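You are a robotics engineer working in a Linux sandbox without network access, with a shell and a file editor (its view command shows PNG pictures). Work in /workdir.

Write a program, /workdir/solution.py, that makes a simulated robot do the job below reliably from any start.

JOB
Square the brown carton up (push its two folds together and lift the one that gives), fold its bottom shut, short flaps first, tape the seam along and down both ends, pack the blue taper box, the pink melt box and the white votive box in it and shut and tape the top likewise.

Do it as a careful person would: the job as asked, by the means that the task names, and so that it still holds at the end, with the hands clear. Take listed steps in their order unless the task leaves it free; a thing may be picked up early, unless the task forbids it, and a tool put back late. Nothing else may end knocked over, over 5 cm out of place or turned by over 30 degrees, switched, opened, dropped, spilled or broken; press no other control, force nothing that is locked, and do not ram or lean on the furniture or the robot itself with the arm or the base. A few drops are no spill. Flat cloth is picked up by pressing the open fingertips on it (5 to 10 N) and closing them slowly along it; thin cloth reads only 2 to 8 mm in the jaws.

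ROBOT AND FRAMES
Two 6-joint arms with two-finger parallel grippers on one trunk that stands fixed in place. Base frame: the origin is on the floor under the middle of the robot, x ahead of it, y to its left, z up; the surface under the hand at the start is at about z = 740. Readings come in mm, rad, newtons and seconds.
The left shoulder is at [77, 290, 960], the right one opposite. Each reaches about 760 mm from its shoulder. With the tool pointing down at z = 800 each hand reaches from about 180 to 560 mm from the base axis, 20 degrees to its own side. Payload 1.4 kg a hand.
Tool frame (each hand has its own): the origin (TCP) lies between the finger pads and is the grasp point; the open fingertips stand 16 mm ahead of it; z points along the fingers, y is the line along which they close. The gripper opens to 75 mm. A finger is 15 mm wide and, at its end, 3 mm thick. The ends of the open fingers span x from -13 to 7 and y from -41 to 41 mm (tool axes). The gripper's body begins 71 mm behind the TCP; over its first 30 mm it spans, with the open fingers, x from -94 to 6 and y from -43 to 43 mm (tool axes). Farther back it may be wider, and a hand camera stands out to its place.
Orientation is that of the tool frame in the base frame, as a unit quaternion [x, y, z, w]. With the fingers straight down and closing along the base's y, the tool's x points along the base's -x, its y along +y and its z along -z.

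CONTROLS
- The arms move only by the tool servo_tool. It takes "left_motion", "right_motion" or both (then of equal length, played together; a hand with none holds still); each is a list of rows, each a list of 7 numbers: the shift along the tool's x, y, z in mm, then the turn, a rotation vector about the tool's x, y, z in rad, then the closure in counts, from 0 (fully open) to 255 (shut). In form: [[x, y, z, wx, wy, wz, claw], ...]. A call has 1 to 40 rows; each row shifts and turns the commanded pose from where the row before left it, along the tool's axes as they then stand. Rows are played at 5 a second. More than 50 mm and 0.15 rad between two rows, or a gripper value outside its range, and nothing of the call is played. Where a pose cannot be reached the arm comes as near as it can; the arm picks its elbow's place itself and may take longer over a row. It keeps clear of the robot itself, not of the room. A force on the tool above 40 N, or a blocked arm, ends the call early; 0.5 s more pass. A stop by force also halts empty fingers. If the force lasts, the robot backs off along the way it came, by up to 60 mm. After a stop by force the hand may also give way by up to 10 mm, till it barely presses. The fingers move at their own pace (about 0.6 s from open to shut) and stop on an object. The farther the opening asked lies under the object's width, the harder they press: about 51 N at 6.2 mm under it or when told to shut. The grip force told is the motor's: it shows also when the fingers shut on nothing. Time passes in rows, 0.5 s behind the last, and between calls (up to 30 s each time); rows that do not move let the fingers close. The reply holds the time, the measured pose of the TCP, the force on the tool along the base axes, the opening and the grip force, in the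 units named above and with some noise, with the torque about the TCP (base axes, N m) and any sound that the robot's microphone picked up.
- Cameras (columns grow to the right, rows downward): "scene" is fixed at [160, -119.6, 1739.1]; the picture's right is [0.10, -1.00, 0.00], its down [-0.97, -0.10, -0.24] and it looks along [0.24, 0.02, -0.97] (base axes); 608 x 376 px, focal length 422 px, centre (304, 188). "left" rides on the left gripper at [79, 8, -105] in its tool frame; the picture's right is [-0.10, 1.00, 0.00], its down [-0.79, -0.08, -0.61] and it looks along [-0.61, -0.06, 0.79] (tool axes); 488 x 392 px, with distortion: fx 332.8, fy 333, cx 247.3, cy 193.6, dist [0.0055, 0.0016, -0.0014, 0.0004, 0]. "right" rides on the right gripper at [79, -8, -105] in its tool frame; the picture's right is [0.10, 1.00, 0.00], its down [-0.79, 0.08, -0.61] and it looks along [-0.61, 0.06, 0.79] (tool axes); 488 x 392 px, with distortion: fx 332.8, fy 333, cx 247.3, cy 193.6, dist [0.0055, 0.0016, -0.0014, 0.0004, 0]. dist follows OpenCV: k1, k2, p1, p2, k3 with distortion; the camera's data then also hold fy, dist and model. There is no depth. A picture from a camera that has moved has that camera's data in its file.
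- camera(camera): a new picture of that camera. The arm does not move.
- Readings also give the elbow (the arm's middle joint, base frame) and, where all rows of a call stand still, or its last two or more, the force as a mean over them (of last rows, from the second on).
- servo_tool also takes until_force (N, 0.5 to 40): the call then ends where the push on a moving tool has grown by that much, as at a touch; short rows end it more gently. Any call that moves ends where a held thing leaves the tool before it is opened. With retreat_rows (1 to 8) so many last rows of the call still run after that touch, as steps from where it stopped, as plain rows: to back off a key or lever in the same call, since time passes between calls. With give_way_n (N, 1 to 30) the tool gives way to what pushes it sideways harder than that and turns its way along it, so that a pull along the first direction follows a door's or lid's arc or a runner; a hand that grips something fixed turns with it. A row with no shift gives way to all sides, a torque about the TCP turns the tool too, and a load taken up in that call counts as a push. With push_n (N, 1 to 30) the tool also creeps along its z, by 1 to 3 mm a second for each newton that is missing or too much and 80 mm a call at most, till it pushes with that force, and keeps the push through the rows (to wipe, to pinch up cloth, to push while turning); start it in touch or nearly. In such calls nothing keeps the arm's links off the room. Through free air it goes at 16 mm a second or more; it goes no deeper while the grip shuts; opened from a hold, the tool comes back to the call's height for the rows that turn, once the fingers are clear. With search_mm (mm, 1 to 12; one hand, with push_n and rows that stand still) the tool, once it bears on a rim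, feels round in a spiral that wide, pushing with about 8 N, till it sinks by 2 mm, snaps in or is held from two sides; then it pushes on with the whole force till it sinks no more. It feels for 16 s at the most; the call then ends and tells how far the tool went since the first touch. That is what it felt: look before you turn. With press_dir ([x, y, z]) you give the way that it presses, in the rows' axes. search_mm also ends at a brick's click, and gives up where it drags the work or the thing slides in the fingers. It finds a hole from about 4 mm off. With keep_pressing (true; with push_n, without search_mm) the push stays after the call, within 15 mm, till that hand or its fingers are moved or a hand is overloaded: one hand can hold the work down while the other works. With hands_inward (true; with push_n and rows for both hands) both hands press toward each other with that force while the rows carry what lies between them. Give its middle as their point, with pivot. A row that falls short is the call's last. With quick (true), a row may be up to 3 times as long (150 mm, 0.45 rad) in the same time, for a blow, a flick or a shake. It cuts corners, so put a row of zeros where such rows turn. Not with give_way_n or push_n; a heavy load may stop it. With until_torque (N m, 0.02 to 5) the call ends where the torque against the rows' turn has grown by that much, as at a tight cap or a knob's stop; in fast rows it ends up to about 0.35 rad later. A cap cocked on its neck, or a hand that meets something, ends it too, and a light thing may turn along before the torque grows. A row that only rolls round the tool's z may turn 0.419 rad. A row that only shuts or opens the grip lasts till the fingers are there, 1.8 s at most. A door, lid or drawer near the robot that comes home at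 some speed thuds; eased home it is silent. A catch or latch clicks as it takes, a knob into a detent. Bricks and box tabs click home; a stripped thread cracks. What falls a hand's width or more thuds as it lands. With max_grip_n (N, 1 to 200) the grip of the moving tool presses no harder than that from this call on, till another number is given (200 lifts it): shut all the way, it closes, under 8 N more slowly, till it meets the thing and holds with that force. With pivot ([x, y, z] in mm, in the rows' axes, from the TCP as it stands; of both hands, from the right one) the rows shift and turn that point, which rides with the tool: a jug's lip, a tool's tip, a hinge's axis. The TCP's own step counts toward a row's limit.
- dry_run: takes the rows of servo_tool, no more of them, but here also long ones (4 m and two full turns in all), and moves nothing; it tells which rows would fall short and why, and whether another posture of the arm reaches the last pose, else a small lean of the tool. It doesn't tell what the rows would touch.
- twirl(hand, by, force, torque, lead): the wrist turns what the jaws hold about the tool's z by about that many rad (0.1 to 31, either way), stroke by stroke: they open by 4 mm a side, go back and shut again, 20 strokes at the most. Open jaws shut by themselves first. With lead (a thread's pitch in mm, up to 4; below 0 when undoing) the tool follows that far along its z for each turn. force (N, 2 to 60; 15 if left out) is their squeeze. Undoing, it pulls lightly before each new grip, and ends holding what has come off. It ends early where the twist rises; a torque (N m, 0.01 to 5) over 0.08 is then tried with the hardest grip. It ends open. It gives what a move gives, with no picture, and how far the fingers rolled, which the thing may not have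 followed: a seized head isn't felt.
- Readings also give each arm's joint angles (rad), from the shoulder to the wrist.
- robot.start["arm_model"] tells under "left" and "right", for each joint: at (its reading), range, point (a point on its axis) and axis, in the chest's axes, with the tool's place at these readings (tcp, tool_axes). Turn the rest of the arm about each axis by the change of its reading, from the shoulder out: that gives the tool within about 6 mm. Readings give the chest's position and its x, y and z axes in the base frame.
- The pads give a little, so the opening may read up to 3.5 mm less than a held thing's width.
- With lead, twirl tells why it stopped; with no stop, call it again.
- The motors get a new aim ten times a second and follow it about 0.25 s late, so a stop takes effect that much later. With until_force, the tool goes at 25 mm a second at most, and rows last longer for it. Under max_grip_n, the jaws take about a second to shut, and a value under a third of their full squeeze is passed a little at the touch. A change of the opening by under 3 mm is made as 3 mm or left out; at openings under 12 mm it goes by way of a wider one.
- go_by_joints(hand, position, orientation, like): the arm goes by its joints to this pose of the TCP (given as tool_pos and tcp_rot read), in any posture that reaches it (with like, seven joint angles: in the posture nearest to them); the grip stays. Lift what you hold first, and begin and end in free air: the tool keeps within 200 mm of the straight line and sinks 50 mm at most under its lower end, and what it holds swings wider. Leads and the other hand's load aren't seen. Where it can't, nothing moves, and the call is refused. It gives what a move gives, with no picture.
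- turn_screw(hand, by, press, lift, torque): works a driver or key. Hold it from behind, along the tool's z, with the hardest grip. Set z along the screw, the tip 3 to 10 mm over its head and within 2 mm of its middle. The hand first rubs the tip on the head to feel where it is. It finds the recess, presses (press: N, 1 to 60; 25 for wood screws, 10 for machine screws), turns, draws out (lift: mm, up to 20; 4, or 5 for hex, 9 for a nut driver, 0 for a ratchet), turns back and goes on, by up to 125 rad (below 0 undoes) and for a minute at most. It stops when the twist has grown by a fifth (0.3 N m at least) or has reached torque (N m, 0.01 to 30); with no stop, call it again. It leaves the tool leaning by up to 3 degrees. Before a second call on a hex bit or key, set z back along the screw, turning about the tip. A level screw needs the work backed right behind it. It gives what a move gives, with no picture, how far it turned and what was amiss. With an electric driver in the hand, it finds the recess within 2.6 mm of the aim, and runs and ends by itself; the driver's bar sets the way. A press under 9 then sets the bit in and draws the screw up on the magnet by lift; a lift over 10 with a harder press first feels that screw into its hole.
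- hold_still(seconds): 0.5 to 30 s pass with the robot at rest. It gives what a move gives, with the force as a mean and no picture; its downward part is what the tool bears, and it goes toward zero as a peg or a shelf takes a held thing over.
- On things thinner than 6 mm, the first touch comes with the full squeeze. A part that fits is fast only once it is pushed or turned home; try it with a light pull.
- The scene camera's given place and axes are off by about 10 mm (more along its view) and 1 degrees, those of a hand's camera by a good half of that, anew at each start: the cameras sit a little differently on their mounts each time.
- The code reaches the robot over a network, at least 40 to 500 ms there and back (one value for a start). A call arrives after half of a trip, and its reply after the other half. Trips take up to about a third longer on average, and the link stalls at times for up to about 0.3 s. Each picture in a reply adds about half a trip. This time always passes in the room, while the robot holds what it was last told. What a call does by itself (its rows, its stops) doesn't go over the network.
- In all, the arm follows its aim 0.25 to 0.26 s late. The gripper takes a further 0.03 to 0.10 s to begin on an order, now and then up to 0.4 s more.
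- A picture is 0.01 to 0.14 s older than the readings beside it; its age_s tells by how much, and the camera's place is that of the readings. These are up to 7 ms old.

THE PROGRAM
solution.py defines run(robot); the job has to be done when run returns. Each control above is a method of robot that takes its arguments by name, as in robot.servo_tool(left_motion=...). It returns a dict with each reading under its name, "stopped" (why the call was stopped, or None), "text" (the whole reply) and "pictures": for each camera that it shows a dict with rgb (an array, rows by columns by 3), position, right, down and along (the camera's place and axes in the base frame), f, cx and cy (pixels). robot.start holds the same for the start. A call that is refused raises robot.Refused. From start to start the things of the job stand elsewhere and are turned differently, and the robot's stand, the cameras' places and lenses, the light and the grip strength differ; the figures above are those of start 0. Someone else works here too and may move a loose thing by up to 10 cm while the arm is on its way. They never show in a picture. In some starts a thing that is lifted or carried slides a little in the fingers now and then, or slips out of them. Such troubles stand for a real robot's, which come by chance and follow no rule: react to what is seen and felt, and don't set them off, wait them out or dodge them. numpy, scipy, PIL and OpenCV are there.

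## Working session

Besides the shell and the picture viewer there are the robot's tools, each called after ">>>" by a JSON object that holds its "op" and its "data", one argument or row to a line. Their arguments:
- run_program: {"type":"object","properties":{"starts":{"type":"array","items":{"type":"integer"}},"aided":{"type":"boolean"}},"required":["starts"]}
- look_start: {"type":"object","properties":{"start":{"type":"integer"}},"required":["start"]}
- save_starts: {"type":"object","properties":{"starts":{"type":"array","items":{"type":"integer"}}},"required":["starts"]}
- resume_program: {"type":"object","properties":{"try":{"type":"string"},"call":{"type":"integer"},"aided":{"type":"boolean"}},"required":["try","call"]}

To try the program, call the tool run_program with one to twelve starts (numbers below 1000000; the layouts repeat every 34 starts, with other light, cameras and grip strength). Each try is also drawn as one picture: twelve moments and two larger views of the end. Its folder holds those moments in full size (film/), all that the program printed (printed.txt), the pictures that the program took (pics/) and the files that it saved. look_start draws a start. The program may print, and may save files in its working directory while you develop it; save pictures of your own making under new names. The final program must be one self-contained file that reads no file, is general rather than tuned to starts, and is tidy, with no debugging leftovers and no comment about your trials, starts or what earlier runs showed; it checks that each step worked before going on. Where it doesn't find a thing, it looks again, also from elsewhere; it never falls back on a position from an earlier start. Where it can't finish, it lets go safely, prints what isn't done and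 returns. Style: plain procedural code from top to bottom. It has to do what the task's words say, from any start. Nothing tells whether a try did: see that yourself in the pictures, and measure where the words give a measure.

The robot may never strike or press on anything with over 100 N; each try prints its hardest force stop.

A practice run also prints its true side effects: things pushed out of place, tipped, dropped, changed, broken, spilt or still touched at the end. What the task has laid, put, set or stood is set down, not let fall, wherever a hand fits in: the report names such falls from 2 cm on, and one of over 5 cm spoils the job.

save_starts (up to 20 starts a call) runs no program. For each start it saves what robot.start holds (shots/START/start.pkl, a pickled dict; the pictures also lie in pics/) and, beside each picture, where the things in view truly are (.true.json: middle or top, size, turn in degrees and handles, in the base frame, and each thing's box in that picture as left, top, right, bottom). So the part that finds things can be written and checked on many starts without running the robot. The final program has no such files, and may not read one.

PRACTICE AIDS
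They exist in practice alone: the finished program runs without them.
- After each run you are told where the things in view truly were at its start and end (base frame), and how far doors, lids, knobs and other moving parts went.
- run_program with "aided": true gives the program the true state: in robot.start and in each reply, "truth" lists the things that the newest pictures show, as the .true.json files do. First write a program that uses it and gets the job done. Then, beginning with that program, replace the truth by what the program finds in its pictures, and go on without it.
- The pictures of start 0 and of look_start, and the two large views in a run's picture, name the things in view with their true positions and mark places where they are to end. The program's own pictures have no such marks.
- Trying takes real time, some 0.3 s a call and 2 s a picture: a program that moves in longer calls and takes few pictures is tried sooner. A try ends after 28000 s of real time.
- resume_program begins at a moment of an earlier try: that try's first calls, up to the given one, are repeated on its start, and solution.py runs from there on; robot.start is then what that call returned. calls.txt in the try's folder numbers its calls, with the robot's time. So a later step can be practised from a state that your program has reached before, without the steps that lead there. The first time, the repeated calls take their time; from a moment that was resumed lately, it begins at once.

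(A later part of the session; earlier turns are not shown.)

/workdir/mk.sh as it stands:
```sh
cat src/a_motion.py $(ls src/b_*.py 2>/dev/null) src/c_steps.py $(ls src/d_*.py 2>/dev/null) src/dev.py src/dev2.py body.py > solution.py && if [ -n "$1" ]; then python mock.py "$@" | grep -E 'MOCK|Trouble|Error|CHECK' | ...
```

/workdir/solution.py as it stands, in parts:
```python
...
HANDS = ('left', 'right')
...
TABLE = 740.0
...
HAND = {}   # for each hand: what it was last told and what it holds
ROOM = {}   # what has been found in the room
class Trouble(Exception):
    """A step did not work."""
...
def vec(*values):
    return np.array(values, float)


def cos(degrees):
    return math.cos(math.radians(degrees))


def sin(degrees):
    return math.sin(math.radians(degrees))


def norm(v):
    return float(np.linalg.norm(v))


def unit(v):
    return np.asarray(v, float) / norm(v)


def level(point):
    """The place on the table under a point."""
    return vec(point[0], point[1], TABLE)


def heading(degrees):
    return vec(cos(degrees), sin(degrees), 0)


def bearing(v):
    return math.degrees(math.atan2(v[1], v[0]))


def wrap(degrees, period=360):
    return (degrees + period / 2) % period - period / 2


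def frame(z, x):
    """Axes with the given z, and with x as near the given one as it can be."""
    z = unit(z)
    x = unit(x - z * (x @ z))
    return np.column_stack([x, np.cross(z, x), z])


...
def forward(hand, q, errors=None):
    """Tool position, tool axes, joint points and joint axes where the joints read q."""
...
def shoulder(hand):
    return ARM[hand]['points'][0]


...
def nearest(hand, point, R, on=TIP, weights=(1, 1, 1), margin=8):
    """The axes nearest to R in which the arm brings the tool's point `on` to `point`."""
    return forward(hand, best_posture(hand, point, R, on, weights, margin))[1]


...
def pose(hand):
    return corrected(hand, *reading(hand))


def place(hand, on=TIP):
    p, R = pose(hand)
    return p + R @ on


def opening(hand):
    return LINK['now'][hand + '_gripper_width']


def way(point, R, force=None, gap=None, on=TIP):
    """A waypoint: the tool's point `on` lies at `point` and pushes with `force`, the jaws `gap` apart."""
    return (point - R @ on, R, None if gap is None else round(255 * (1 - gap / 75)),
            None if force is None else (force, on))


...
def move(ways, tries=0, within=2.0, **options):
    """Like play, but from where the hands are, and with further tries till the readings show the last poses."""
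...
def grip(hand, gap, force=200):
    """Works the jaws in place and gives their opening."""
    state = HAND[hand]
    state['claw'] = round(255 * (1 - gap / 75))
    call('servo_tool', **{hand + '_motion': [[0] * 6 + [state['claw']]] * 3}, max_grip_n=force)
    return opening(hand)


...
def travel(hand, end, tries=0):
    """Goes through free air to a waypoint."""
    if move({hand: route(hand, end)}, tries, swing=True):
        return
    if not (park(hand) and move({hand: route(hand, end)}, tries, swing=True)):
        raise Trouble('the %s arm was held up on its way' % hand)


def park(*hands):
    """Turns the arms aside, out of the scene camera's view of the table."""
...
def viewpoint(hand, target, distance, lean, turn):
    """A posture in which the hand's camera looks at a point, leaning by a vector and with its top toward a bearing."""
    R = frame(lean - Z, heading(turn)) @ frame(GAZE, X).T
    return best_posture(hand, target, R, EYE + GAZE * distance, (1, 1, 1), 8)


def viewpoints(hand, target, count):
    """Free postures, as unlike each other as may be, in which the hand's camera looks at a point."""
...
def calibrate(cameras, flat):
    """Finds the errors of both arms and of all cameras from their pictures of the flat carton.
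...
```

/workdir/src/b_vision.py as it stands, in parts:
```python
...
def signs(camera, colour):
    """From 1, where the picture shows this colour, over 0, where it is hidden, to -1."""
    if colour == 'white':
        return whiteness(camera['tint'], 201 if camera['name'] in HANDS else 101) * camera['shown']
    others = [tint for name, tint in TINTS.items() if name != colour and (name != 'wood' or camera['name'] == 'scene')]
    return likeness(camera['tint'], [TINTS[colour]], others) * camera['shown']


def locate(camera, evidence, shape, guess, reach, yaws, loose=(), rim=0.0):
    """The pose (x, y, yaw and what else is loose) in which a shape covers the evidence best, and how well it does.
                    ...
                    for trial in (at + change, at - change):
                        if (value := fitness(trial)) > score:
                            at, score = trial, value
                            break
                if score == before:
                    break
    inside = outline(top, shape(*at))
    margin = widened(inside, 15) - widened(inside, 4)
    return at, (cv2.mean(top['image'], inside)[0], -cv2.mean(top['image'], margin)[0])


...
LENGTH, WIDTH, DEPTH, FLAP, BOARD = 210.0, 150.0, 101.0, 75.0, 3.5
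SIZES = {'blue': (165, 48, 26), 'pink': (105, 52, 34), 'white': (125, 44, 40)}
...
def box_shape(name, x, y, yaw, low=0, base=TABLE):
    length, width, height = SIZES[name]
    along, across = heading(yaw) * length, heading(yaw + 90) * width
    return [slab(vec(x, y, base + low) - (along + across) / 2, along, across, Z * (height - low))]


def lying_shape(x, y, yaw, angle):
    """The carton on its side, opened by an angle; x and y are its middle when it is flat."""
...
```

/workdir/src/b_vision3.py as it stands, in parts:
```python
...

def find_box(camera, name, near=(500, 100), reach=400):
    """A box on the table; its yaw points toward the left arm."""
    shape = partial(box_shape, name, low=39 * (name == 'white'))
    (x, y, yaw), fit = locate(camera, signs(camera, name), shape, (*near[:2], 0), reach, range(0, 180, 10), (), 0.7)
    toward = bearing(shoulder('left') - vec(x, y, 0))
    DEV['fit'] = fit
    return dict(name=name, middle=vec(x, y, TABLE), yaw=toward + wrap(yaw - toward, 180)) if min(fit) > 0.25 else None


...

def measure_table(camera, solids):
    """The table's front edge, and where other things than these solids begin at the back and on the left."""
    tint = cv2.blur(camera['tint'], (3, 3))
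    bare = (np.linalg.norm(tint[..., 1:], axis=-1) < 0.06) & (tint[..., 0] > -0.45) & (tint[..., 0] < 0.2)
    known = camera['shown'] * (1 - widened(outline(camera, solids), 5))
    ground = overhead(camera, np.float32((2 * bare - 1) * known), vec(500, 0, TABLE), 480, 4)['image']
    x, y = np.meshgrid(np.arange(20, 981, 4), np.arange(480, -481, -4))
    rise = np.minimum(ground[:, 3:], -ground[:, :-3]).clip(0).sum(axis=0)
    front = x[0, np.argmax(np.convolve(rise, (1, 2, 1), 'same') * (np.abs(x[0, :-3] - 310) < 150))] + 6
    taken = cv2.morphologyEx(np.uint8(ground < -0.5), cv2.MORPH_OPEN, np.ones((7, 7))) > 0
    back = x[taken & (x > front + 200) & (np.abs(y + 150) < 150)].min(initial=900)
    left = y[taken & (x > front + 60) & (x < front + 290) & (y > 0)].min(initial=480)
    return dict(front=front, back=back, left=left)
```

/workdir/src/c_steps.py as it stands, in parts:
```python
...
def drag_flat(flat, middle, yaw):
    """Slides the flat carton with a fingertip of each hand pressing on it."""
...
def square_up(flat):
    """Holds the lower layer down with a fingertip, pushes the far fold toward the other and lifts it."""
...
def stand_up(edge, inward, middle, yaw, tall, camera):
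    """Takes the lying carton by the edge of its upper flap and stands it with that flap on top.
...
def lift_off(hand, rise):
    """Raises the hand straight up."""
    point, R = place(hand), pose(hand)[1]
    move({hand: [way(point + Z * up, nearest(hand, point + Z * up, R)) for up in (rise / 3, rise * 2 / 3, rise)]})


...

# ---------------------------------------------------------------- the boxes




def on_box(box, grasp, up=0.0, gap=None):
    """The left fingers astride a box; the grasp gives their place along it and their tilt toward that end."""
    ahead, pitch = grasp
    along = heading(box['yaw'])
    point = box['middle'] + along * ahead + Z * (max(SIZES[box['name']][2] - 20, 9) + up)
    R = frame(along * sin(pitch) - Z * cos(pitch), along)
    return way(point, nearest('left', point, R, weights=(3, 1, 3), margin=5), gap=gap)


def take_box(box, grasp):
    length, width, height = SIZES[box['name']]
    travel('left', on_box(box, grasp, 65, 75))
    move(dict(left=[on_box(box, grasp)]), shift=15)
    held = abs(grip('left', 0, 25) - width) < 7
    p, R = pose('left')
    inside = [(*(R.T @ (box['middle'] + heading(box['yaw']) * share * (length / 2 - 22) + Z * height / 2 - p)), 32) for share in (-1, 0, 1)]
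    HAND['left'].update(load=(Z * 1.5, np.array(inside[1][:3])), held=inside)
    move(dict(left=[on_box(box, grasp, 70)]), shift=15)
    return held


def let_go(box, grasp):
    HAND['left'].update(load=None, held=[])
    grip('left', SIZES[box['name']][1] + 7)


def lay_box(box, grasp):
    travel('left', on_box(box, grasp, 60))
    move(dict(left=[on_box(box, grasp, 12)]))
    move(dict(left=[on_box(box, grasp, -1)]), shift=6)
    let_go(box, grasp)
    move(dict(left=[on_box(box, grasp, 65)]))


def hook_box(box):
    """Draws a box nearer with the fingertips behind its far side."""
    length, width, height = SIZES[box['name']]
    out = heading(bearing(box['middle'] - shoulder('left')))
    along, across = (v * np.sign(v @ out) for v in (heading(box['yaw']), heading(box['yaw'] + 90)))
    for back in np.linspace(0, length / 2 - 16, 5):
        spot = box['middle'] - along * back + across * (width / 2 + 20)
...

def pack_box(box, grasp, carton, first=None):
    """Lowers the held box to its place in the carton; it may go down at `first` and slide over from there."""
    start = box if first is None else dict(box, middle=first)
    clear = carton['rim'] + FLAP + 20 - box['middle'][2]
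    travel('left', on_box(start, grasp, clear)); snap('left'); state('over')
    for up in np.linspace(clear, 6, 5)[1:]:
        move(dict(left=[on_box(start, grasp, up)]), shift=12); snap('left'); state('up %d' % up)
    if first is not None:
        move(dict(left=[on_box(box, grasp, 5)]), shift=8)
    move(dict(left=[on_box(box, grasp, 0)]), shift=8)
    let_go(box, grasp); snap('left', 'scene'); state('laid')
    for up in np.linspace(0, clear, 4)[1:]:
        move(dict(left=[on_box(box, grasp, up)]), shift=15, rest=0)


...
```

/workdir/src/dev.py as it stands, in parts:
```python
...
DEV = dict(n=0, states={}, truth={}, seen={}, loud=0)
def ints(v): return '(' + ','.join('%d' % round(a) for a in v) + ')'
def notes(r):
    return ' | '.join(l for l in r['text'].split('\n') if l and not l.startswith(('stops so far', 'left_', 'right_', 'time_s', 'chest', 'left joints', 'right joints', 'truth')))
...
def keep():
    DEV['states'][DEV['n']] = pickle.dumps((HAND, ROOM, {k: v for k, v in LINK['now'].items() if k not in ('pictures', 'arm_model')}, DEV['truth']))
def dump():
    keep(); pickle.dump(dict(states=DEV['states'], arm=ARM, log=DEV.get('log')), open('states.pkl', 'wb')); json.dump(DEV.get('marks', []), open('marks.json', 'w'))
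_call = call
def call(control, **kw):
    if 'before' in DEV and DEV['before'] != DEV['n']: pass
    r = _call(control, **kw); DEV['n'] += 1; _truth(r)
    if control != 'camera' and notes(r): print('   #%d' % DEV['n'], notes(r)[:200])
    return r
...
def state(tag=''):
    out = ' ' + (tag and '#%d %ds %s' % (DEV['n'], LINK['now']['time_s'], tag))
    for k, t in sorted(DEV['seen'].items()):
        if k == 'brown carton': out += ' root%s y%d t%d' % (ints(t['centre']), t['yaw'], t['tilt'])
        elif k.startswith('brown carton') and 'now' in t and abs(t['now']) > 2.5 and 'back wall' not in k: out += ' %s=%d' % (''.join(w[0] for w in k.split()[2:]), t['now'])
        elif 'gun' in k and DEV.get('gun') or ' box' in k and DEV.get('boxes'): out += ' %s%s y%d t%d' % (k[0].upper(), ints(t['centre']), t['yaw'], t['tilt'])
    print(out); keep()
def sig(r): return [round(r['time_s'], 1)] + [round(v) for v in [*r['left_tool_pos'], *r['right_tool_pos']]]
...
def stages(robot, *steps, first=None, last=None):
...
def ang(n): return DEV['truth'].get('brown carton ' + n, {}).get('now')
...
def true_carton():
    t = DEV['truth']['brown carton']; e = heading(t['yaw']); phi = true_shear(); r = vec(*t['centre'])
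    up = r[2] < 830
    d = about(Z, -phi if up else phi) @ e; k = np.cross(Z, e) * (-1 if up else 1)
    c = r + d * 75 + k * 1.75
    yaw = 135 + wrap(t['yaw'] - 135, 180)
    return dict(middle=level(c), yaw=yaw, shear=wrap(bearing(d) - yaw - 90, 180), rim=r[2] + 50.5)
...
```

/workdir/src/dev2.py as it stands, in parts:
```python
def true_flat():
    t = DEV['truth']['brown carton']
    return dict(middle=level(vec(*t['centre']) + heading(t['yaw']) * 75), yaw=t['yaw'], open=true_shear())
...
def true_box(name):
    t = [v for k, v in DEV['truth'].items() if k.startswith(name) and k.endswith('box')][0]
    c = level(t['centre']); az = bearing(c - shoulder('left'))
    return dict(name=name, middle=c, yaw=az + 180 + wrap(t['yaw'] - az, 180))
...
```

```bash
cd /workdir && df -h . | tail -1 && du -sh runs && python - <<'E'
s=open('src/b_vision3.py').read()
s=s.replace('''    back = x[taken & (x > front + 200) & (np.abs(y + 150) < 150)].min(initial=900)
    left = y[taken & (x > front + 60) & (x < front + 290) & (y > 0)].min(initial=480)
    return dict(front=front, back=back, left=left)''','''    return front, y[taken & (x > front + 60) & (x < front + 290) & (y > 0)].min(initial=480)''')
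s=s.replace("and where other things than these solids begin at the back and on the left","and where other things than these solids begin on the left")
s=s.replace('''def find_box(''','''def find_lying(camera, flat):
    """The carton on its side, near where it lay, however far it is open."""
    evidence = signs(camera, 'card')
    fits = [locate(camera, evidence, lying_shape, (*flat['middle'][:2], flat['yaw'], angle), 110, range(-24, 25, 6), (30,), 0.5)
            for angle in (4, 40, 65, 88)]
    (x, y, yaw, angle), fit = max(fits, key=lambda found: found[1][2])
    DEV['fit'] = fit[:2]
    return dict(middle=vec(x, y, TABLE), yaw=yaw, open=abs(angle)) if min(fit) > 0.2 else None


def find_box(''')
s=s.replace("DEV['fit'] = fit\n","DEV['fit'] = fit[:2]\n")
s=s.replace('''def measure_table(''','''def find_standing(camera, carton):
    """The standing carton, near where it is expected and with its flaps as they are expected."""
    guess = (*carton['middle'][:2], carton['yaw'], carton['shear'], *carton['bends'])
    loose = (carton['give'], *(2 if bend in (0, 90) else 8 for bend in carton['bends']))
    at, fit = locate(camera, signs(camera, 'card'), partial(standing_shape, carton['rim']), guess, 120, range(-30, 31, 6), loose, 0.5)
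    DEV['fit'], DEV['at'] = fit[:2], at
    return dict(carton, middle=vec(*at[:2], TABLE), yaw=at[2], shear=at[3]) if min(fit) > 0.2 else None


def seek(what, find, hand, spots):
    """Looks for a thing with the scene camera, and then with a hand's camera from above some spots."""
    park()
    found = find(shoot('scene'))
    for spot in spots:
        if not found:
            out = bearing(level(spot) - shoulder(hand))
            travel(hand, forward(hand, viewpoint(hand, level(spot), 480, heading(out) * 0.35, out + 180))[:2])
            found = find(shoot(hand))
    if not found:
        raise Trouble('the %s was not found' % what)
    return found


def measure_table(''')
open('src/b_vision3.py','w').write(s)
s=open('src/b_vision.py').read()
s=s.replace("-cv2.mean(top['image'], margin)[0])","-cv2.mean(top['image'], margin)[0], score)")
open('src/b_vision.py','w').write(s)

s=open('src/c_steps.py').read()
a=s.index('def on_box('); b=s.index('def pack_box(')
s=s[:a]+'''def on_box(box, grasp, up=0.0, gap=None):
    """The left fingers astride a box; the grasp gives their place along it, their height and their tilt."""
    ahead, height, pitch = grasp
    along = heading(box['yaw'])
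    point = box['middle'] + along * ahead + Z * (height + up)
    R = frame(along * sin(pitch) - Z * cos(pitch), along)
    return way(point, nearest('left', point, R, weights=(3, 1, 3), margin=5), gap=gap)


def seek_box(name):
    spots = (ROOM.get(name, dict(middle=(400, 150)))['middle'], (380, 380), (600, 100), (400, -100))
    ROOM[name] = seek(name + ' box', partial(find_box, name=name), 'left', spots)


def within_reach(box):
    return on_box(box, (0, 10, 0), 30)[1][2, 2] < -cos(7)


def hook_box(box):
    """Draws a box nearer with the fingertips behind its far side."""
    length, width, height = SIZES[box['name']]
    out = heading(bearing(box['middle'] - shoulder('left')))
    along, across = (v * np.sign(v @ out) for v in (heading(box['yaw']), heading(box['yaw'] + 90)))
    home = unit(vec(ROOM['front'] + 100, ROOM['left'] - 170, TABLE) - box['middle'])
    if along @ home < -cos(25) and norm(box['middle'] + along * length / 2 - level(shoulder('left'))) < 685:
        spot, pull = box['middle'] + along * (length / 2 + 20), -along
    else:
        spots = [box['middle'] - along * back + across * (width / 2 + 20) for back in np.linspace(0, length / 2 - 16, 5)]
        spot = min(spots, key=lambda spot: max(norm(spot - level(shoulder('left'))), 700))
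        pull = unit(home - across)

    def at(pulled, up):
        point = spot + pull * pulled + Z * up
        return way(point, nearest('left', point, frame(-Z, -out), weights=(1, 1, 0.5), margin=5), gap=0)

    travel('left', at(25, height + 45))
    move(dict(left=[at(0, height + 12), at(0, height - 14), at(100, height - 16), at(92, height + 10), at(95, height + 60)]), shift=12)


def take_box(name, ahead=0, pitch=0):
    """Picks a box up from the table and gives the grasp; it looks again and draws the box nearer as it has to."""
    length, width, height = SIZES[name]
    grasp = ahead, max(height - 20, 9), pitch
    for _ in range(10):
        box = ROOM[name]
        if within_reach(box):
            travel('left', on_box(box, (60, height + 80, 0), gap=75))
            ROOM[name] = find_box(shoot('left'), name, box['middle'], 110) or box; diag_box(name, 'hover')
            if ROOM[name] is not box and norm(ROOM[name]['middle'] - box['middle']) > 25:
                continue
        if ROOM[name] is box:
            if not within_reach(box):
                hook_box(box)
            seek_box(name); diag_box(name, 'sought')
            continue
        box = ROOM[name]
        travel('left', on_box(box, grasp, 45, min(75, width + 22)))
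        move(dict(left=[on_box(box, grasp)]), shift=15)
        if abs(grip('left', 0, 25) - width) < 6:
            (p, R), along = pose('left'), heading(box['yaw'])
            inside = [(*(R.T @ (box['middle'] + along * share * (length / 2 - 22) + Z * height / 2 - p)), 32) for share in (-1, 0, 1)]
            HAND['left'].update(load=(Z * WEIGHTS[name], np.array(inside[1][:3])), held=inside)
            tip = place('left') - box['middle']
            taken = tip @ along, tip[2], math.degrees(math.asin(R[:, 2] @ along))
            if move(dict(left=[on_box(box, taken, 70)]), shift=15) and opening('left') > width - 6:
                return taken
        let_go(75)
        lift_off('left', 70)
    raise Trouble('the %s box could not be picked up' % name)


def let_go(gap):
    HAND['left'].update(load=None, held=[])
    grip('left', gap)


def lay_box(box, grasp):
    travel('left', on_box(box, grasp, 60))
    move(dict(left=[on_box(box, grasp, 12), on_box(box, grasp, -1)]), shift=12)
    let_go(SIZES[box['name']][1] + 12)
    move(dict(left=[on_box(box, grasp, 65)]))
    ROOM[box['name']] = box


def clear_boxes(first):
    """Lines the boxes up along the table's front edge, from `first` to the left, out of the carton's way."""
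    end = first + sum(size[0] + 25 for size in SIZES.values()) - 25
    for name in sorted(SIZES, key=lambda name: norm(ROOM[name]['middle'] - shoulder('left'))):
        middle = vec(ROOM['front'] + 66, end - SIZES[name][0] / 2, TABLE)
        end -= SIZES[name][0] + 25
        lay_box(dict(name=name, middle=middle, yaw=90 if middle[1] < shoulder('left')[1] else 270), take_box(name))


'''+s[b:]
s=s.replace('''# ---------------------------------------------------------------- the boxes



''','''# ---------------------------------------------------------------- the boxes

WEIGHTS = dict(blue=1.5, pink=1.2, white=1.5)

''')
open('src/c_steps.py','w').write(s)
open('src/d_job.py','w').write('''

# ---------------------------------------------------------------- the job

def get_bearings():
    """Calibrates arms and cameras on the flat carton."""
    spots = ((420, -150), (500, -300), (500, 0))
    for _ in range(3):
        flat = seek('carton', find_flat, 'right', spots)
        park()
        cameras = [shoot('scene')]
        for hand in HANDS:
            for q in viewpoints(hand, flat['middle'], 6):
                travel(hand, (*forward(hand, q)[:2], 255))
                cameras.append(shoot(hand))
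            park(hand)
        stayed = norm(seek('carton', find_flat, 'right', spots)['middle'] - flat['middle']) < 5
        if stayed and calibrate(cameras, (*flat['middle'][:2], flat['yaw'], flat['open'])) > 0.6:
            return
    raise Trouble('the cameras could not be calibrated')


def survey():
    """Finds the things of the job and the free room on the table."""
    ROOM['flat'] = flat = seek('carton', find_flat, 'right', ((420, -150), (500, -300), (500, 0)))
    ROOM['gun'] = ROOM['gun home'] = seek('tape gun', find_gun, 'right', ((450, -450), (450, -200), (400, -650)))
    solids = lying_shape(*flat['middle'][:2], flat['yaw'], flat['open'])
    for name in SIZES:
        seek_box(name)
        solids += box_shape(name, *ROOM[name]['middle'][:2], ROOM[name]['yaw'])
    park()
    ROOM['front'], ROOM['left'] = measure_table(shoot('scene'), solids)
    ROOM['right'] = ROOM['gun']['middle'][1] + 55
    ROOM['spot'] = vec(max(460, ROOM['front'] + 170), max(-135, ROOM['right'] + 290), TABLE)


def seek_lying():
    flat = ROOM['flat']
    ROOM['flat'] = flat = seek('carton', partial(find_lying, flat=flat), 'right', [flat['middle']]); diag_flat()
    ROOM['blocks'] = [(flat['middle'] + Y * 75, Y, (140, 130), TABLE + 160)] if flat['open'] > 50 else []
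    return flat


def open_carton():
    for _ in range(5):
        flat = seek_lying()
        if flat['open'] > 72:
            return
        if flat['open'] < 17 and (norm(flat['middle'] - ROOM['spot']) > 22 or abs(flat['yaw'] + 93) > 7):
            drag_flat(flat, ROOM['spot'], -93)
        else:
            square_up(flat)
    raise Trouble('the carton did not square up')


def seek_standing(**expected):
    carton = dict(ROOM.get('carton', {}), **expected)
    ROOM['carton'] = carton = seek('carton', partial(find_standing, carton=carton), 'right', [carton['middle']]); diag_carton()
    ROOM['blocks'] = [(carton['middle'], heading(carton['yaw']), (118, 88), carton['rim'] + 5 + FLAP * cos(min(carton['bends'])))]
    return carton


def stand_carton():
    flat, middle = ROOM['flat'], vec(max(420, ROOM['front'] + 115), -85, TABLE)
    right, ahead = heading(flat['yaw']), heading(flat['yaw'] + 90)
    edge = flat['middle'] + right * (WIDTH * cos(flat['open']) - 75) - ahead * (DEPTH / 2 + FLAP) + Z * (5 + WIDTH * sin(flat['open']))
    stand_up(edge, ahead, middle, 215, DEPTH + FLAP, -1)
    ROOM['blocks'] = [(middle, X, (130, 130), TABLE + DEPTH + 2 * FLAP)]
    seek_standing(middle=middle, yaw=125, shear=0, give=10, rim=TABLE + DEPTH + FLAP, bends=(0, 0, 0, 0))
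''')
s=open('src/dev2.py').read()
s+='''
_shoot = shoot
def shoot(name):
    c = _shoot(name); keep()
    DEV.setdefault('shots', []).append(dict({k: v for k, v in c.items() if k not in ('image', 'tint', 'shown')}, n=DEV['n'], png=cv2.imencode('.png', np.dstack([np.uint8(c['image']), c['shown']]))[1], truth=dict(DEV['truth']), seen=list(DEV['seen']), room=pickle.dumps(ROOM), by=[f.name for f in __import__('traceback').extract_stack()][-4:-1]))
    return c
def say(*a): print(*a, file=DEV.setdefault('file', None) or DEV.update(file=open('diag.txt', 'w', 1)) or DEV['file'])
def diag(f):
    def g(*a):
        try: say('#%d' % DEV['n'], f(*a))
        except Exception as e: say('#%d' % DEV['n'], f.__name__, repr(e))
    return g
@diag
def diag_box(n, tag):
    b, t = ROOM[n], true_box(n); return '%s %s %s err%s fit%s' % (n, tag, ints([*t['middle'][:2], t['yaw']]), ints([*(b['middle'] - t['middle'])[:2], wrap(b['yaw'] - t['yaw'], 180)]), ints(100 * vec(*DEV['fit'])))
@diag
def diag_flat():
    b, t = ROOM['flat'], true_flat(); return 'flat %s err%s fit%s' % (ints([*t['middle'][:2], t['yaw'], t['open']]), ints([*(b['middle'] - t['middle'])[:2], b['yaw'] - t['yaw'], b['open'] - t['open']]), ints(100 * vec(*DEV['fit'])))
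@diag
def diag_carton():
    b, t = ROOM['carton'], true_carton(); up = b['rim'] < 900
    return 'carton %s err%s fit%s bends%s true%s' % (ints([*t['middle'][:2], t['yaw'], t['shear'], t['rim']]), ints([*(b['middle'] - t['middle'])[:2], wrap(b['yaw'] - t['yaw'], 180), b['shear'] - t['shear']]), ints(100 * vec(*DEV['fit'])), ints(DEV['at'][4:]), [ang('%s %s flap' % (k, 'top' if up else 'bottom')) for k in ('left', 'right', 'front', 'back')])
'''
open('src/dev2.py','w').write(s)
s=open('src/dev.py').read()
s=s.replace("log=DEV.get('log')), open('states.pkl', 'wb'));","log=DEV.get('log')), open('states.pkl', 'wb')); pickle.dump(DEV.get('shots', []), open('shots.pkl', 'wb'));")
s=s.replace("print('   #%d' % DEV['n'], notes(r)[:200])","say('   #%d' % DEV['n'], notes(r)[:200])").replace("    print(out); keep()","    say(out); keep()")
open('src/dev.py','w').write(s)
s=open('src/c_steps.py').read()
s=s.replace("print(","say(")
open('src/c_steps.py','w').write(s)
s=open('src/dev2.py').read()
s=s.replace("def say(*a): print(*a, file=","def say(*a, **k): print(*a, **k, file=")
open('src/dev2.py','w').write(s)
E
cat > body.py <<'E'
def body(robot):
    def s_calib(): get_bearings(); say('calib', [len(g) for g in DEV['gaps']], ints(DEV['x'][30:]))
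    def s_boxes(): survey(); say('room', ROOM['front'], ROOM['left'], ints(ROOM['spot'])); clear_boxes(ROOM['spot'][1] + 310)
    def s_open(): open_carton()
    def s_stand(): stand_carton()
    stages(robot, s_calib, s_boxes, s_open, s_stand)
E
cat > pr.sh <<'E'
for d in runs/$1*; do echo "--- $d"; cat $d/diag.txt $d/printed.txt | sed -E 's/ [bflr]bf=(89|90)//g; s/ [lr]w=(89|90)//g; s/ t90//g; s/ t0//g; s/ \(the readings are from after the stop\)//; s/; the commanded pose is now the measured one//' | grep -E "${G:-.}" | grep -vE "${V:-^$}" | cut -c1-${W:-170}; done
E
sh mk.sh; python -c "import ast;ast.parse(open('solution.py').read())"
```

```text
/dev/vda        252G  2.9G   79G   4% /
1.3G	runs
```

>>> {"op": "run_program", "data": {
  "starts": [12,23,4,27,7],
  "aided": true
}}

```text
start 12: the program ran to its end; ended at 142 s after 61 calls; force stops 0; side effects: none; picture: runs/087_start12/film.png
truly, at the start (base frame, mm): brown carton middle [488.0, -231.0, 742.0], turned -99.0 degrees; blue taper box middle [521.0, 78.0, 753.0], turned -33.0 degrees; brown carton inside top [444.0, -224.0, 818.0], turned -99.0 degrees; pink melt box middle [436.0, -44.0, 757.0], turned 10.0 degrees; white votive box middle [702.0, -30.0, 760.0], turned 24.0 degrees; brown carton left bottom flap middle [409.0, -188.0, 748.0], turned to 0.0 degrees (shut 90.0, open 0.0); brown carton front bottom flap middle [401.0, -217.0, 742.0], turned to 0.0 degrees (shut 90.0, open 0.0); brown carton back bottom flap middle [377.0, -365.0, 751.0], turned to 0.0 degrees (shut 90.0, open 0.0); brown carton left wall middle [493.0, -201.0, 748.0], turned to 2.0 degrees (shut 90.0, open 0.0); pink wax bloom middle [498.0, 244.0, 766.0], turned 95.0 degrees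; brown carton back wall middle [465.0, -379.0, 751.0], turned to 178.0 degrees (shut 90.0, open 0.0); brown carton left top flap middle [577.0, -214.0, 748.0], turned to 0.0 degrees (shut 90.0, open 0.0); concrete candle trough middle [578.0, 440.0, 763.0], turned -90.0 degrees; purple wax rosette middle [498.0, 186.0, 766.0], turned 132.0 degrees; brown carton front top flap middle [576.0, -245.0, 742.0], turned to 0.0 degrees (shut 90.0, open 0.0); yellow wax bloom middle [498.0, 636.0, 766.0], turned -53.0 degrees
truly, at the end (base frame, mm): brown carton middle [488.0, -231.0, 742.0], turned -99.0 degrees; blue taper box middle [419.0, 411.0, 753.0], turned 91.0 degrees; brown carton inside top [444.0, -224.0, 818.0], turned -99.0 degrees; pink melt box middle [417.0, 568.0, 757.0], turned 91.0 degrees; white votive box middle [702.0, -30.0, 760.0], turned 24.0 degrees; concrete candle trough middle [578.0, 440.0, 763.0], turned -90.0 degrees; pink wax bloom middle [498.0, 244.0, 766.0], turned 95.0 degrees; purple wax rosette middle [498.0, 186.0, 766.0], turned 132.0 degrees; yellow wax bloom middle [498.0, 636.0, 766.0], turned -53.0 degrees; plant board middle [558.0, 215.0, 750.0], turned -90.0 degrees; teal wax rosette middle [558.0, 186.0, 766.0], turned -154.0 degrees; tall wax cactus middle [618.0, 215.0, 782.0], turned -117.0 degrees; plant board middle [558.0, 665.0, 750.0], turned -90.0 degrees; garden candle leaflet middle [817.0, 440.0, 873.0], turned -90.0 degrees
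truly, parts that move: brown carton left bottom flap turns from 90 (shut) to 0 (open) degrees: 0 at the start, 0 to 0 on the way, 0 at the end; brown carton front bottom flap turns from 90 (shut) to 0 (open) degrees: 0 at the start, 0 to 0 on the way, 0 at the end; brown carton back bottom flap turns from 90 (shut) to 0 (open) degrees: 0 at the start, 0 to 0 on the way, 0 at the end; brown carton left wall turns from 90 (shut) to 0 (open) degrees: 2 at the start, 2 to 2 on the way, 2 at the end; brown carton back wall turns from 90 (shut) to 0 (open) degrees: 178 at the start, 178 to 178 on the way, 178 at the end; brown carton left top flap turns from 90 (shut) to 0 (open) degrees: 0 at the start, 0 to 0 on the way, 0 at the end; brown carton front top flap turns from 90 (shut) to 0 (open) degrees: 0 at the start, 0 to 0 on the way, 0 at the end; brown carton back top flap turns from 90 (shut) to 0 (open) degrees: 0 at the start, 0 to 0 on the way, 0 at the end
route:417 <- travel:440 <- hook_box:1205 <- take_box:1222 <- clear_boxes:1260 <- s_boxes:1629 <- stages:1523 <- body:1632 <- run:1538 Trouble('a pose is out of reach')

start 23: the program ran to its end; ended at 414 s after 144 calls; force stops 2, the hardest at 40 N; side effects: none; picture: runs/087_start23/film.png
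truly, at the start (base frame, mm): brown carton middle [411.0, -144.0, 742.0], turned -12.0 degrees; blue taper box middle [391.0, 189.0, 753.0], turned -96.0 degrees; brown carton inside top [402.0, -188.0, 818.0], turned -12.0 degrees; pink melt box middle [538.0, 227.0, 757.0], turned 14.0 degrees; white votive box middle [541.0, 98.0, 760.0], turned -38.0 degrees; brown carton left bottom flap middle [364.0, -221.0, 748.0], turned to 0.0 degrees (shut 90.0, open 0.0); brown carton left wall middle [382.0, -138.0, 748.0], turned to 2.0 degrees (shut 90.0, open 0.0); brown carton front bottom flap middle [392.0, -231.0, 742.0], turned to 0.1 degrees (shut 90.0, open 0.0); brown carton left top flap middle [400.0, -55.0, 748.0], turned to 0.0 degrees (shut 90.0, open 0.0); brown carton front top flap middle [430.0, -57.0, 742.0], turned to 0.0 degrees (shut 90.0, open 0.0); brown carton back bottom flap middle [539.0, -263.0, 751.0], turned to 0.0 degrees (shut 90.0, open 0.0); brown carton back wall middle [558.0, -176.0, 751.0], turned to 178.0 degrees (shut 90.0, open 0.0); brown carton back top flap middle [577.0, -89.0, 751.0], turned to 0.0 degrees (shut 90.0, open 0.0); green tape gun middle [412.0, -443.0, 769.0], turned 6.0 degrees; teal wax rosette middle [408.0, 336.0, 766.0], turned -154.0 degrees; plant board middle [408.0, 365.0, 750.0], turned -90.0 degrees
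truly, at the end (base frame, mm): brown carton middle [464.0, -8.0, 742.0], turned -91.0 degrees; brown carton inside top [420.0, -7.0, 818.0], turned -91.0 degrees; white votive box middle [270.0, 293.0, 760.0], turned -90.0 degrees
truly, parts that move: brown carton left bottom flap turns from 90 (shut) to 0 (open) degrees: 0 at the start, -0.3 to 0.6 on the way, 0.2 at the end; brown carton left wall turns from 90 (shut) to 0 (open) degrees: 2 at the start, 2 to 2 on the way, 2 at the end; brown carton front bottom flap turns from 90 (shut) to 0 (open) degrees: 0.1 at the start, -0.1 to 0.1 on the way, 0.1 at the end; brown carton left top flap turns from 90 (shut) to 0 (open) degrees: 0 at the start, 0 to 0.5 on the way, 0.2 at the end; brown carton front top flap turns from 90 (shut) to 0 (open) degrees: 0 at the start, -0.1 to 0.1 on the way, 0.1 at the end; brown carton back bottom flap turns from 90 (shut) to 0 (open) degrees: 0 at the start, 0 to 0.6 on the way, 0.5 at the end; brown carton back wall turns from 90 (shut) to 0 (open) degrees: 178 at the start, 178 to 178 on the way, 178 at the end; brown carton back top flap turns from 90 (shut) to 0 (open) degrees: 0 at the start, -0.4 to 0 on the way, -0.4 at the end
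open_carton:1448 <- s_open:1630 <- stages:1523 <- body:1632 <- run:1538 Trouble('the carton did not square up')

start 4: the program ran to its end; ended at 174 s after 72 calls; force stops 0; side effects: none; picture: runs/087_start4/film.png
truly, at the start (base frame, mm): brown carton middle [513.0, -79.0, 742.0], turned -83.0 degrees; blue taper box middle [479.0, 277.0, 753.0], turned -178.0 degrees; brown carton inside top [468.0, -84.0, 818.0], turned -83.0 degrees; pink melt box middle [455.0, 144.0, 757.0], turned -8.0 degrees; white votive box middle [728.0, 294.0, 760.0], turned 58.0 degrees; pink wax bloom middle [498.0, 444.0, 766.0], turned 95.0 degrees; brown carton left bottom flap middle [425.0, -59.0, 748.0], turned to 0.0 degrees (shut 90.0, open 0.0); brown carton front bottom flap middle [424.0, -89.0, 742.0], turned to 0.0 degrees (shut 90.0, open 0.0); purple wax rosette middle [498.0, 386.0, 766.0], turned 132.0 degrees; concrete candle trough middle [578.0, 640.0, 763.0], turned -90.0 degrees; brown carton back bottom flap middle [442.0, -238.0, 751.0], turned to 0.0 degrees (shut 90.0, open 0.0); brown carton left wall middle [509.0, -49.0, 748.0], turned to 2.0 degrees (shut 90.0, open 0.0); plant board middle [558.0, 415.0, 750.0], turned -90.0 degrees; teal wax rosette middle [558.0, 386.0, 766.0], turned -154.0 degrees; brown carton right bottom flap middle [449.0, -267.0, 744.0], turned to -0.0 degrees (shut 90.0, open 0.0); tall wax cactus middle [618.0, 415.0, 782.0], turned -117.0 degrees
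truly, at the end (base frame, mm): brown carton middle [513.0, -79.0, 742.0], turned -83.0 degrees; brown carton inside top [468.0, -84.0, 818.0], turned -83.0 degrees; pink melt box middle [405.0, 486.0, 757.0], turned 91.0 degrees; white votive box middle [728.0, 294.0, 760.0], turned 58.0 degrees; pink wax bloom middle [498.0, 444.0, 766.0], turned 95.0 degrees; purple wax rosette middle [498.0, 386.0, 766.0], turned 132.0 degrees; plant board middle [558.0, 415.0, 750.0], turned -90.0 degrees; teal wax rosette middle [558.0, 386.0, 766.0], turned -154.0 degrees; tall wax cactus middle [618.0, 415.0, 782.0], turned -117.0 degrees; concrete candle trough middle [578.0, 640.0, 763.0], turned -90.0 degrees; garden candle leaflet middle [817.0, 640.0, 873.0], turned -90.0 degrees
truly, parts that move: brown carton left bottom flap turns from 90 (shut) to 0 (open) degrees: 0 at the start, 0 to 0 on the way, 0 at the end; brown carton front bottom flap turns from 90 (shut) to 0 (open) degrees: 0 at the start, 0 to 0 on the way, 0 at the end; brown carton back bottom flap turns from 90 (shut) to 0 (open) degrees: 0 at the start, 0 to 0 on the way, 0 at the end; brown carton left wall turns from 90 (shut) to 0 (open) degrees: 2 at the start, 2 to 2 on the way, 2 at the end; brown carton right bottom flap turns from 90 (shut) to 0 (open) degrees: -0 at the start, -0 to -0 on the way, -0 at the end; brown carton left top flap turns from 90 (shut) to 0 (open) degrees: 0 at the start, 0 to 0 on the way, 0 at the end; brown carton front top flap turns from 90 (shut) to 0 (open) degrees: 0 at the start, 0 to 0 on the way, 0 at the end; brown carton back wall turns from 90 (shut) to 0 (open) degrees: 178 at the start, 178 to 178 on the way, 178 at the end
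route:417 <- travel:440 <- hook_box:1205 <- take_box:1222 <- clear_boxes:1260 <- s_boxes:1629 <- stages:1523 <- body:1632 <- run:1538 Trouble('a pose is out of reach')

start 27: the program ran to its end; ended at 514 s after 168 calls; force stops 4, the hardest at 40 N; side effects: none; picture: runs/087_start27/film.png
truly, at the start (base frame, mm): brown carton middle [419.0, -142.0, 742.0], turned -98.0 degrees; blue taper box middle [575.0, 157.0, 753.0], turned -87.0 degrees; brown carton inside top [374.0, -136.0, 818.0], turned -98.0 degrees; pink melt box middle [394.0, 100.0, 757.0], turned 163.0 degrees; white votive box middle [275.0, 197.0, 760.0], turned 97.0 degrees; brown carton left bottom flap middle [338.0, -101.0, 748.0], turned to 0.0 degrees (shut 90.0, open 0.0); brown carton front bottom flap middle [330.0, -130.0, 742.0], turned to 0.0 degrees (shut 90.0, open 0.0); brown carton left wall middle [422.0, -112.0, 748.0], turned to 2.0 degrees (shut 90.0, open 0.0); brown carton back bottom flap middle [311.0, -279.0, 751.0], turned to 0.0 degrees (shut 90.0, open 0.0); pink wax bloom middle [348.0, 344.0, 766.0], turned 95.0 degrees; brown carton back wall middle [399.0, -290.0, 751.0], turned to 178.0 degrees (shut 90.0, open 0.0); brown carton right bottom flap middle [311.0, -309.0, 744.0], turned to -0.0 degrees (shut 90.0, open 0.0); brown carton left top flap middle [507.0, -123.0, 748.0], turned to 0.0 degrees (shut 90.0, open 0.0); purple wax rosette middle [348.0, 286.0, 766.0], turned 132.0 degrees; brown carton front top flap middle [507.0, -153.0, 742.0], turned to 0.0 degrees (shut 90.0, open 0.0); concrete candle trough middle [428.0, 540.0, 763.0], turned -90.0 degrees
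truly, at the end (base frame, mm): brown carton middle [480.0, -56.0, 742.0], turned -98.0 degrees; blue taper box middle [272.0, 256.0, 753.0], turned -90.0 degrees; brown carton inside top [436.0, -49.0, 819.0], turned -98.0 degrees; pink melt box middle [270.0, 415.0, 757.0], turned -90.0 degrees; white votive box middle [270.0, 552.0, 760.0], turned -90.0 degrees; brown carton left bottom flap middle [400.0, -14.0, 748.0], turned to 0.4 degrees (shut 90.0, open 0.0); brown carton front bottom flap middle [392.0, -43.0, 742.0], turned to -0.0 degrees (shut 90.0, open 0.0); brown carton left wall middle [484.0, -26.0, 748.0], turned to 2.0 degrees (shut 90.0, open 0.0); brown carton back bottom flap middle [370.0, -191.0, 751.0], turned to 0.0 degrees (shut 90.0, open 0.0); brown carton left top flap middle [568.0, -38.0, 748.0], turned to 0.0 degrees (shut 90.0, open 0.0); brown carton front top flap middle [568.0, -69.0, 742.0], turned to 0.4 degrees (shut 90.0, open 0.0); carton leaflet middle [743.0, -105.0, 873.0], turned -94.0 degrees; brown carton right bottom flap middle [369.0, -221.0, 744.0], turned to -0.0 degrees (shut 90.0, open 0.0); brown carton back top flap middle [546.0, -217.0, 751.0], turned to 0.0 degrees (shut 90.0, open 0.0); brown carton back wall middle [458.0, -204.0, 751.0], turned to 178.0 degrees (shut 90.0, open 0.0); brown carton right top flap middle [537.0, -246.0, 745.0], turned to 0.3 degrees (shut 90.0, open 0.0)
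truly, parts that move: brown carton left bottom flap turns from 90 (shut) to 0 (open) degrees: 0 at the start, -2.8 to 0.5 on the way, 0.4 at the end; brown carton front bottom flap turns from 90 (shut) to 0 (open) degrees: 0 at the start, -0.2 to 0.7 on the way, -0 at the end; brown carton left wall turns from 90 (shut) to 0 (open) degrees: 2 at the start, 2 to 2 on the way, 2 at the end; brown carton back bottom flap turns from 90 (shut) to 0 (open) degrees: 0 at the start, 0 to 0 on the way, 0 at the end; brown carton back wall turns from 90 (shut) to 0 (open) degrees: 178 at the start, 178 to 178 on the way, 178 at the end; brown carton right bottom flap turns from 90 (shut) to 0 (open) degrees: -0 at the start, -0 to -0 on the way, -0 at the end; brown carton left top flap turns from 90 (shut) to 0 (open) degrees: 0 at the start, 0 to 0 on the way, 0 at the end; brown carton front top flap turns from 90 (shut) to 0 (open) degrees: 0 at the start, 0 to 0.4 on the way, 0.4 at the end
open_carton:1448 <- s_open:1630 <- stages:1523 <- body:1632 <- run:1538 Trouble('the carton did not square up')

start 7: the program ran to its end; ended at 152 s after 64 calls; force stops 0; side effects: none; picture: runs/087_start7/film.png
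truly, at the start (base frame, mm): brown carton middle [474.0, -61.0, 742.0], turned -79.0 degrees; blue taper box middle [721.0, 151.0, 753.0], turned -122.0 degrees; brown carton inside top [431.0, -69.0, 818.0], turned -79.0 degrees; pink melt box middle [411.0, 109.0, 757.0], turned 7.0 degrees; white votive box middle [558.0, 176.0, 760.0], turned 142.0 degrees; pink wax bloom middle [448.0, 394.0, 766.0], turned 95.0 degrees; concrete candle trough middle [528.0, 590.0, 763.0], turned -90.0 degrees; purple wax rosette middle [448.0, 336.0, 766.0], turned 132.0 degrees; brown carton left bottom flap middle [385.0, -47.0, 748.0], turned to 0.0 degrees (shut 90.0, open 0.0); brown carton front bottom flap middle [387.0, -78.0, 742.0], turned to 0.0 degrees (shut 90.0, open 0.0); plant board middle [508.0, 365.0, 750.0], turned -90.0 degrees; teal wax rosette middle [508.0, 336.0, 766.0], turned -154.0 degrees; tall wax cactus middle [568.0, 365.0, 782.0], turned -117.0 degrees; yellow wax bloom middle [448.0, 786.0, 766.0], turned -53.0 degrees; brown carton back bottom flap middle [416.0, -225.0, 751.0], turned to 0.0 degrees (shut 90.0, open 0.0); brown carton left wall middle [469.0, -31.0, 748.0], turned to 2.0 degrees (shut 90.0, open 0.0)
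truly, at the end (base frame, mm): brown carton middle [474.0, -61.0, 742.0], turned -79.0 degrees; blue taper box middle [721.0, 151.0, 753.0], turned -122.0 degrees; brown carton inside top [431.0, -69.0, 818.0], turned -79.0 degrees; pink melt box middle [369.0, 617.0, 757.0], turned 91.0 degrees; white votive box middle [372.0, 479.0, 760.0], turned -90.0 degrees; pink wax bloom middle [448.0, 394.0, 766.0], turned 95.0 degrees; purple wax rosette middle [448.0, 336.0, 766.0], turned 132.0 degrees; plant board middle [508.0, 365.0, 750.0], turned -90.0 degrees; teal wax rosette middle [508.0, 336.0, 766.0], turned -154.0 degrees; concrete candle trough middle [528.0, 590.0, 763.0], turned -90.0 degrees; tall wax cactus middle [568.0, 365.0, 782.0], turned -117.0 degrees; yellow wax bloom middle [448.0, 786.0, 766.0], turned -53.0 degrees; wooden tube wick middle [508.0, 786.0, 771.0], turned -90.0 degrees; plant board middle [508.0, 815.0, 750.0], turned -90.0 degrees; garden candle leaflet middle [767.0, 590.0, 873.0], turned -90.0 degrees
truly, parts that move: brown carton left bottom flap turns from 90 (shut) to 0 (open) degrees: 0 at the start, 0 to 0 on the way, 0 at the end; brown carton front bottom flap turns from 90 (shut) to 0 (open) degrees: 0 at the start, 0 to 0 on the way, 0 at the end; brown carton back bottom flap turns from 90 (shut) to 0 (open) degrees: 0 at the start, 0 to 0 on the way, 0 at the end; brown carton left wall turns from 90 (shut) to 0 (open) degrees: 2 at the start, 2 to 2 on the way, 2 at the end; brown carton left top flap turns from 90 (shut) to 0 (open) degrees: 0 at the start, 0 to 0 on the way, 0 at the end; brown carton front top flap turns from 90 (shut) to 0 (open) degrees: 0 at the start, 0 to 0 on the way, 0 at the end;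 brown carton back wall turns from 90 (shut) to 0 (open) degrees: 178 at the start, 178 to 178 on the way, 178 at the end; brown carton back top flap turns from 90 (shut) to 0 (open) degrees: 0 at the start, 0 to 0 on the way, 0 at the end
route:417 <- travel:440 <- hook_box:1205 <- take_box:1222 <- clear_boxes:1260 <- s_boxes:1629 <- stages:1523 <- body:1632 <- run:1538 Trouble('a pose is out of reach')
```

```bash
cd /workdir; V='^     ' sh pr.sh 087
```

```text
--- runs/087_start12
 #3 2s == s_calib root(488,-231,742) y-99
calib [147, 101, 114, 96, 124, 85, 67, 89, 14, 52, 51, 53, 53] (-4,1,2,0,1,0,-31,-3,0)
 #35 88s == s_boxes root(488,-231,742) y-99
room 350 160 (520,-135,740)
#43 pink hover (436,-44,190) err(-2,3,-1) fit(87,100)
#53 blue hover (521,78,147) err(-6,6,-1) fit(57,92)
route:417 <- travel:440 <- hook_box:1205 <- take_box:1222 <- clear_boxes:1260 <- s_boxes:1629 <- stages:1523 <- body:1632 <- run:1538 Trouble('a pose is out of reach')
--- runs/087_start23
 #3 2s == s_calib root(411,-144,742) y-12
calib [165, 53, 83, 73, 69, 107, 93, 88, 67, 90, 92, 56, 105] (-1,2,6,0,0,0,5,5,-1)
 #37 100s == s_boxes root(411,-144,742) y-12
room 202 312 (460,-82,740)
#45 blue hover (391,189,84) err(-3,2,-1) fit(58,99)
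#55 pink hover (538,227,194) err(-6,-1,-1) fit(92,100)
#65 white hover (541,98,142) err(-4,0,0) fit(89,87)
 #74 178s == s_open root(411,-144,742) y-12
#76 flat (484,-160,-12,2) err(2,1,0,0) fit(79,100)
#87 flat (448,-99,-90,2) err(0,2,0,-1) fit(79,99)
   #93 stopped in row 9 (left hand): the force on the tool passed its limit at 40 N
    dz 8.83950805217512
#102 flat (448,-98,-90,2) err(0,2,0,-1) fit(79,99)
   #108 stopped in row 7 (left hand): the force on the tool passed its limit at 40 N
    dz 0.3534789734339938
#118 flat (448,-98,-90,2) err(0,1,0,0) fit(79,100)
    dz 9.491034424119562
#133 flat (468,-106,-93,2) err(1,1,1,-1) fit(79,99)
open_carton:1448 <- s_open:1630 <- stages:1523 <- body:1632 <- run:1538 Trouble('the carton did not square up')
--- runs/087_start27
 #3 3s == s_calib root(419,-142,742) y-98
   #26 right hand out of reach, approached as far as the arm can: row 28 (row 28: the arm would meet the robot's body; short by 2.0 mm and 0.087 rad)
calib [164, 51, 100, 117, 93, 105, 81, 51, 114, 72, 79, 49, 63] (2,-2,3,0,-1,0,11,-2,0)
 #39 121s == s_boxes root(419,-142,742) y-98
room 206 268 (460,-135,740)
#47 white hover (275,197,97) err(-2,0,0) fit(85,86)
#57 pink hover (394,100,163) err(-2,2,-1) fit(97,98)
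#67 blue hover (575,157,93) err(0,1,0) fit(56,98)
 #76 217s == s_open root(419,-142,742) y-98
#78 flat (409,-216,-98,2) err(-3,0,0,1) fit(80,97)
#87 flat (463,-136,-93,2) err(-4,1,-1,1) fit(77,100)
   #93 stopped in row 9 (left hand): the force on the tool passed its limit at 40 N
    dz 2.1272365359504875
   #116 the left forearm leant on something, up to 14 N
   #117 the left forearm leant on something, up to 23 N
   #118 the left forearm leant on something, up to 23 N
#123 flat (476,-135,-98,2) err(-3,1,0,1) fit(76,100)
   #130 stopped in row 7 (left hand): the force on the tool passed its limit at 40 N
    dz 9.730656028156545
#139 flat (473,-133,-98,2) err(-3,0,0,2) fit(76,99)
   #146 stopped in row 10 (left hand): the force on the tool passed its limit at 40 N
    dz 9.780383865978479
#155 flat (470,-131,-98,2) err(-3,1,0,1) fit(76,100)
   #162 stopped in row 8 (left hand): the force on the tool passed its limit at 40 N
    dz 9.713559179890808
open_carton:1448 <- s_open:1630 <- stages:1523 <- body:1632 <- run:1538 Trouble('the carton did not square up')
--- runs/087_start4
 #3 3s == s_calib root(513,-79,742) y-83
calib [133, 12, 84, 98, 86, 122, 89, 86, 77, 82, 64, 63, 65] (-1,0,0,0,0,0,-6,-5,0)
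 #37 105s == s_boxes root(513,-79,742) y-83
room 342 368 (512,-35,740)
#45 blue hover (479,277,182) err(-7,2,0) fit(59,95)
#55 pink hover (455,144,172) err(-4,0,-1) fit(88,97)
#62 pink hover (500,193,174) err(-4,0,-1) fit(62,72)
#64 pink hover (500,193,174) err(-6,3,0) fit(87,94)
route:417 <- travel:440 <- hook_box:1205 <- take_box:1222 <- clear_boxes:1260 <- s_boxes:1629 <- stages:1523 <- body:1632 <- run:1538 Trouble('a pose is out of reach')
--- runs/087_start7
 #3 2s == s_calib root(474,-61,742) y-79
calib [132, 48, 89, 111, 117, 109, 72, 104, 66, 76, 64, 54, 64] (-2,4,0,1,1,0,-17,21,-1)
 #37 101s == s_boxes root(474,-61,742) y-79
room 302 308 (472,-86,740)
#46 pink hover (411,109,187) err(0,0,-1) fit(88,100)
#56 white hover (558,176,142) err(-4,2,0) fit(48,89)
route:417 <- travel:440 <- hook_box:1205 <- take_box:1222 <- clear_boxes:1260 <- s_boxes:1629 <- stages:1523 <- body:1632 <- run:1538 Trouble('a pose is out of reach')
```

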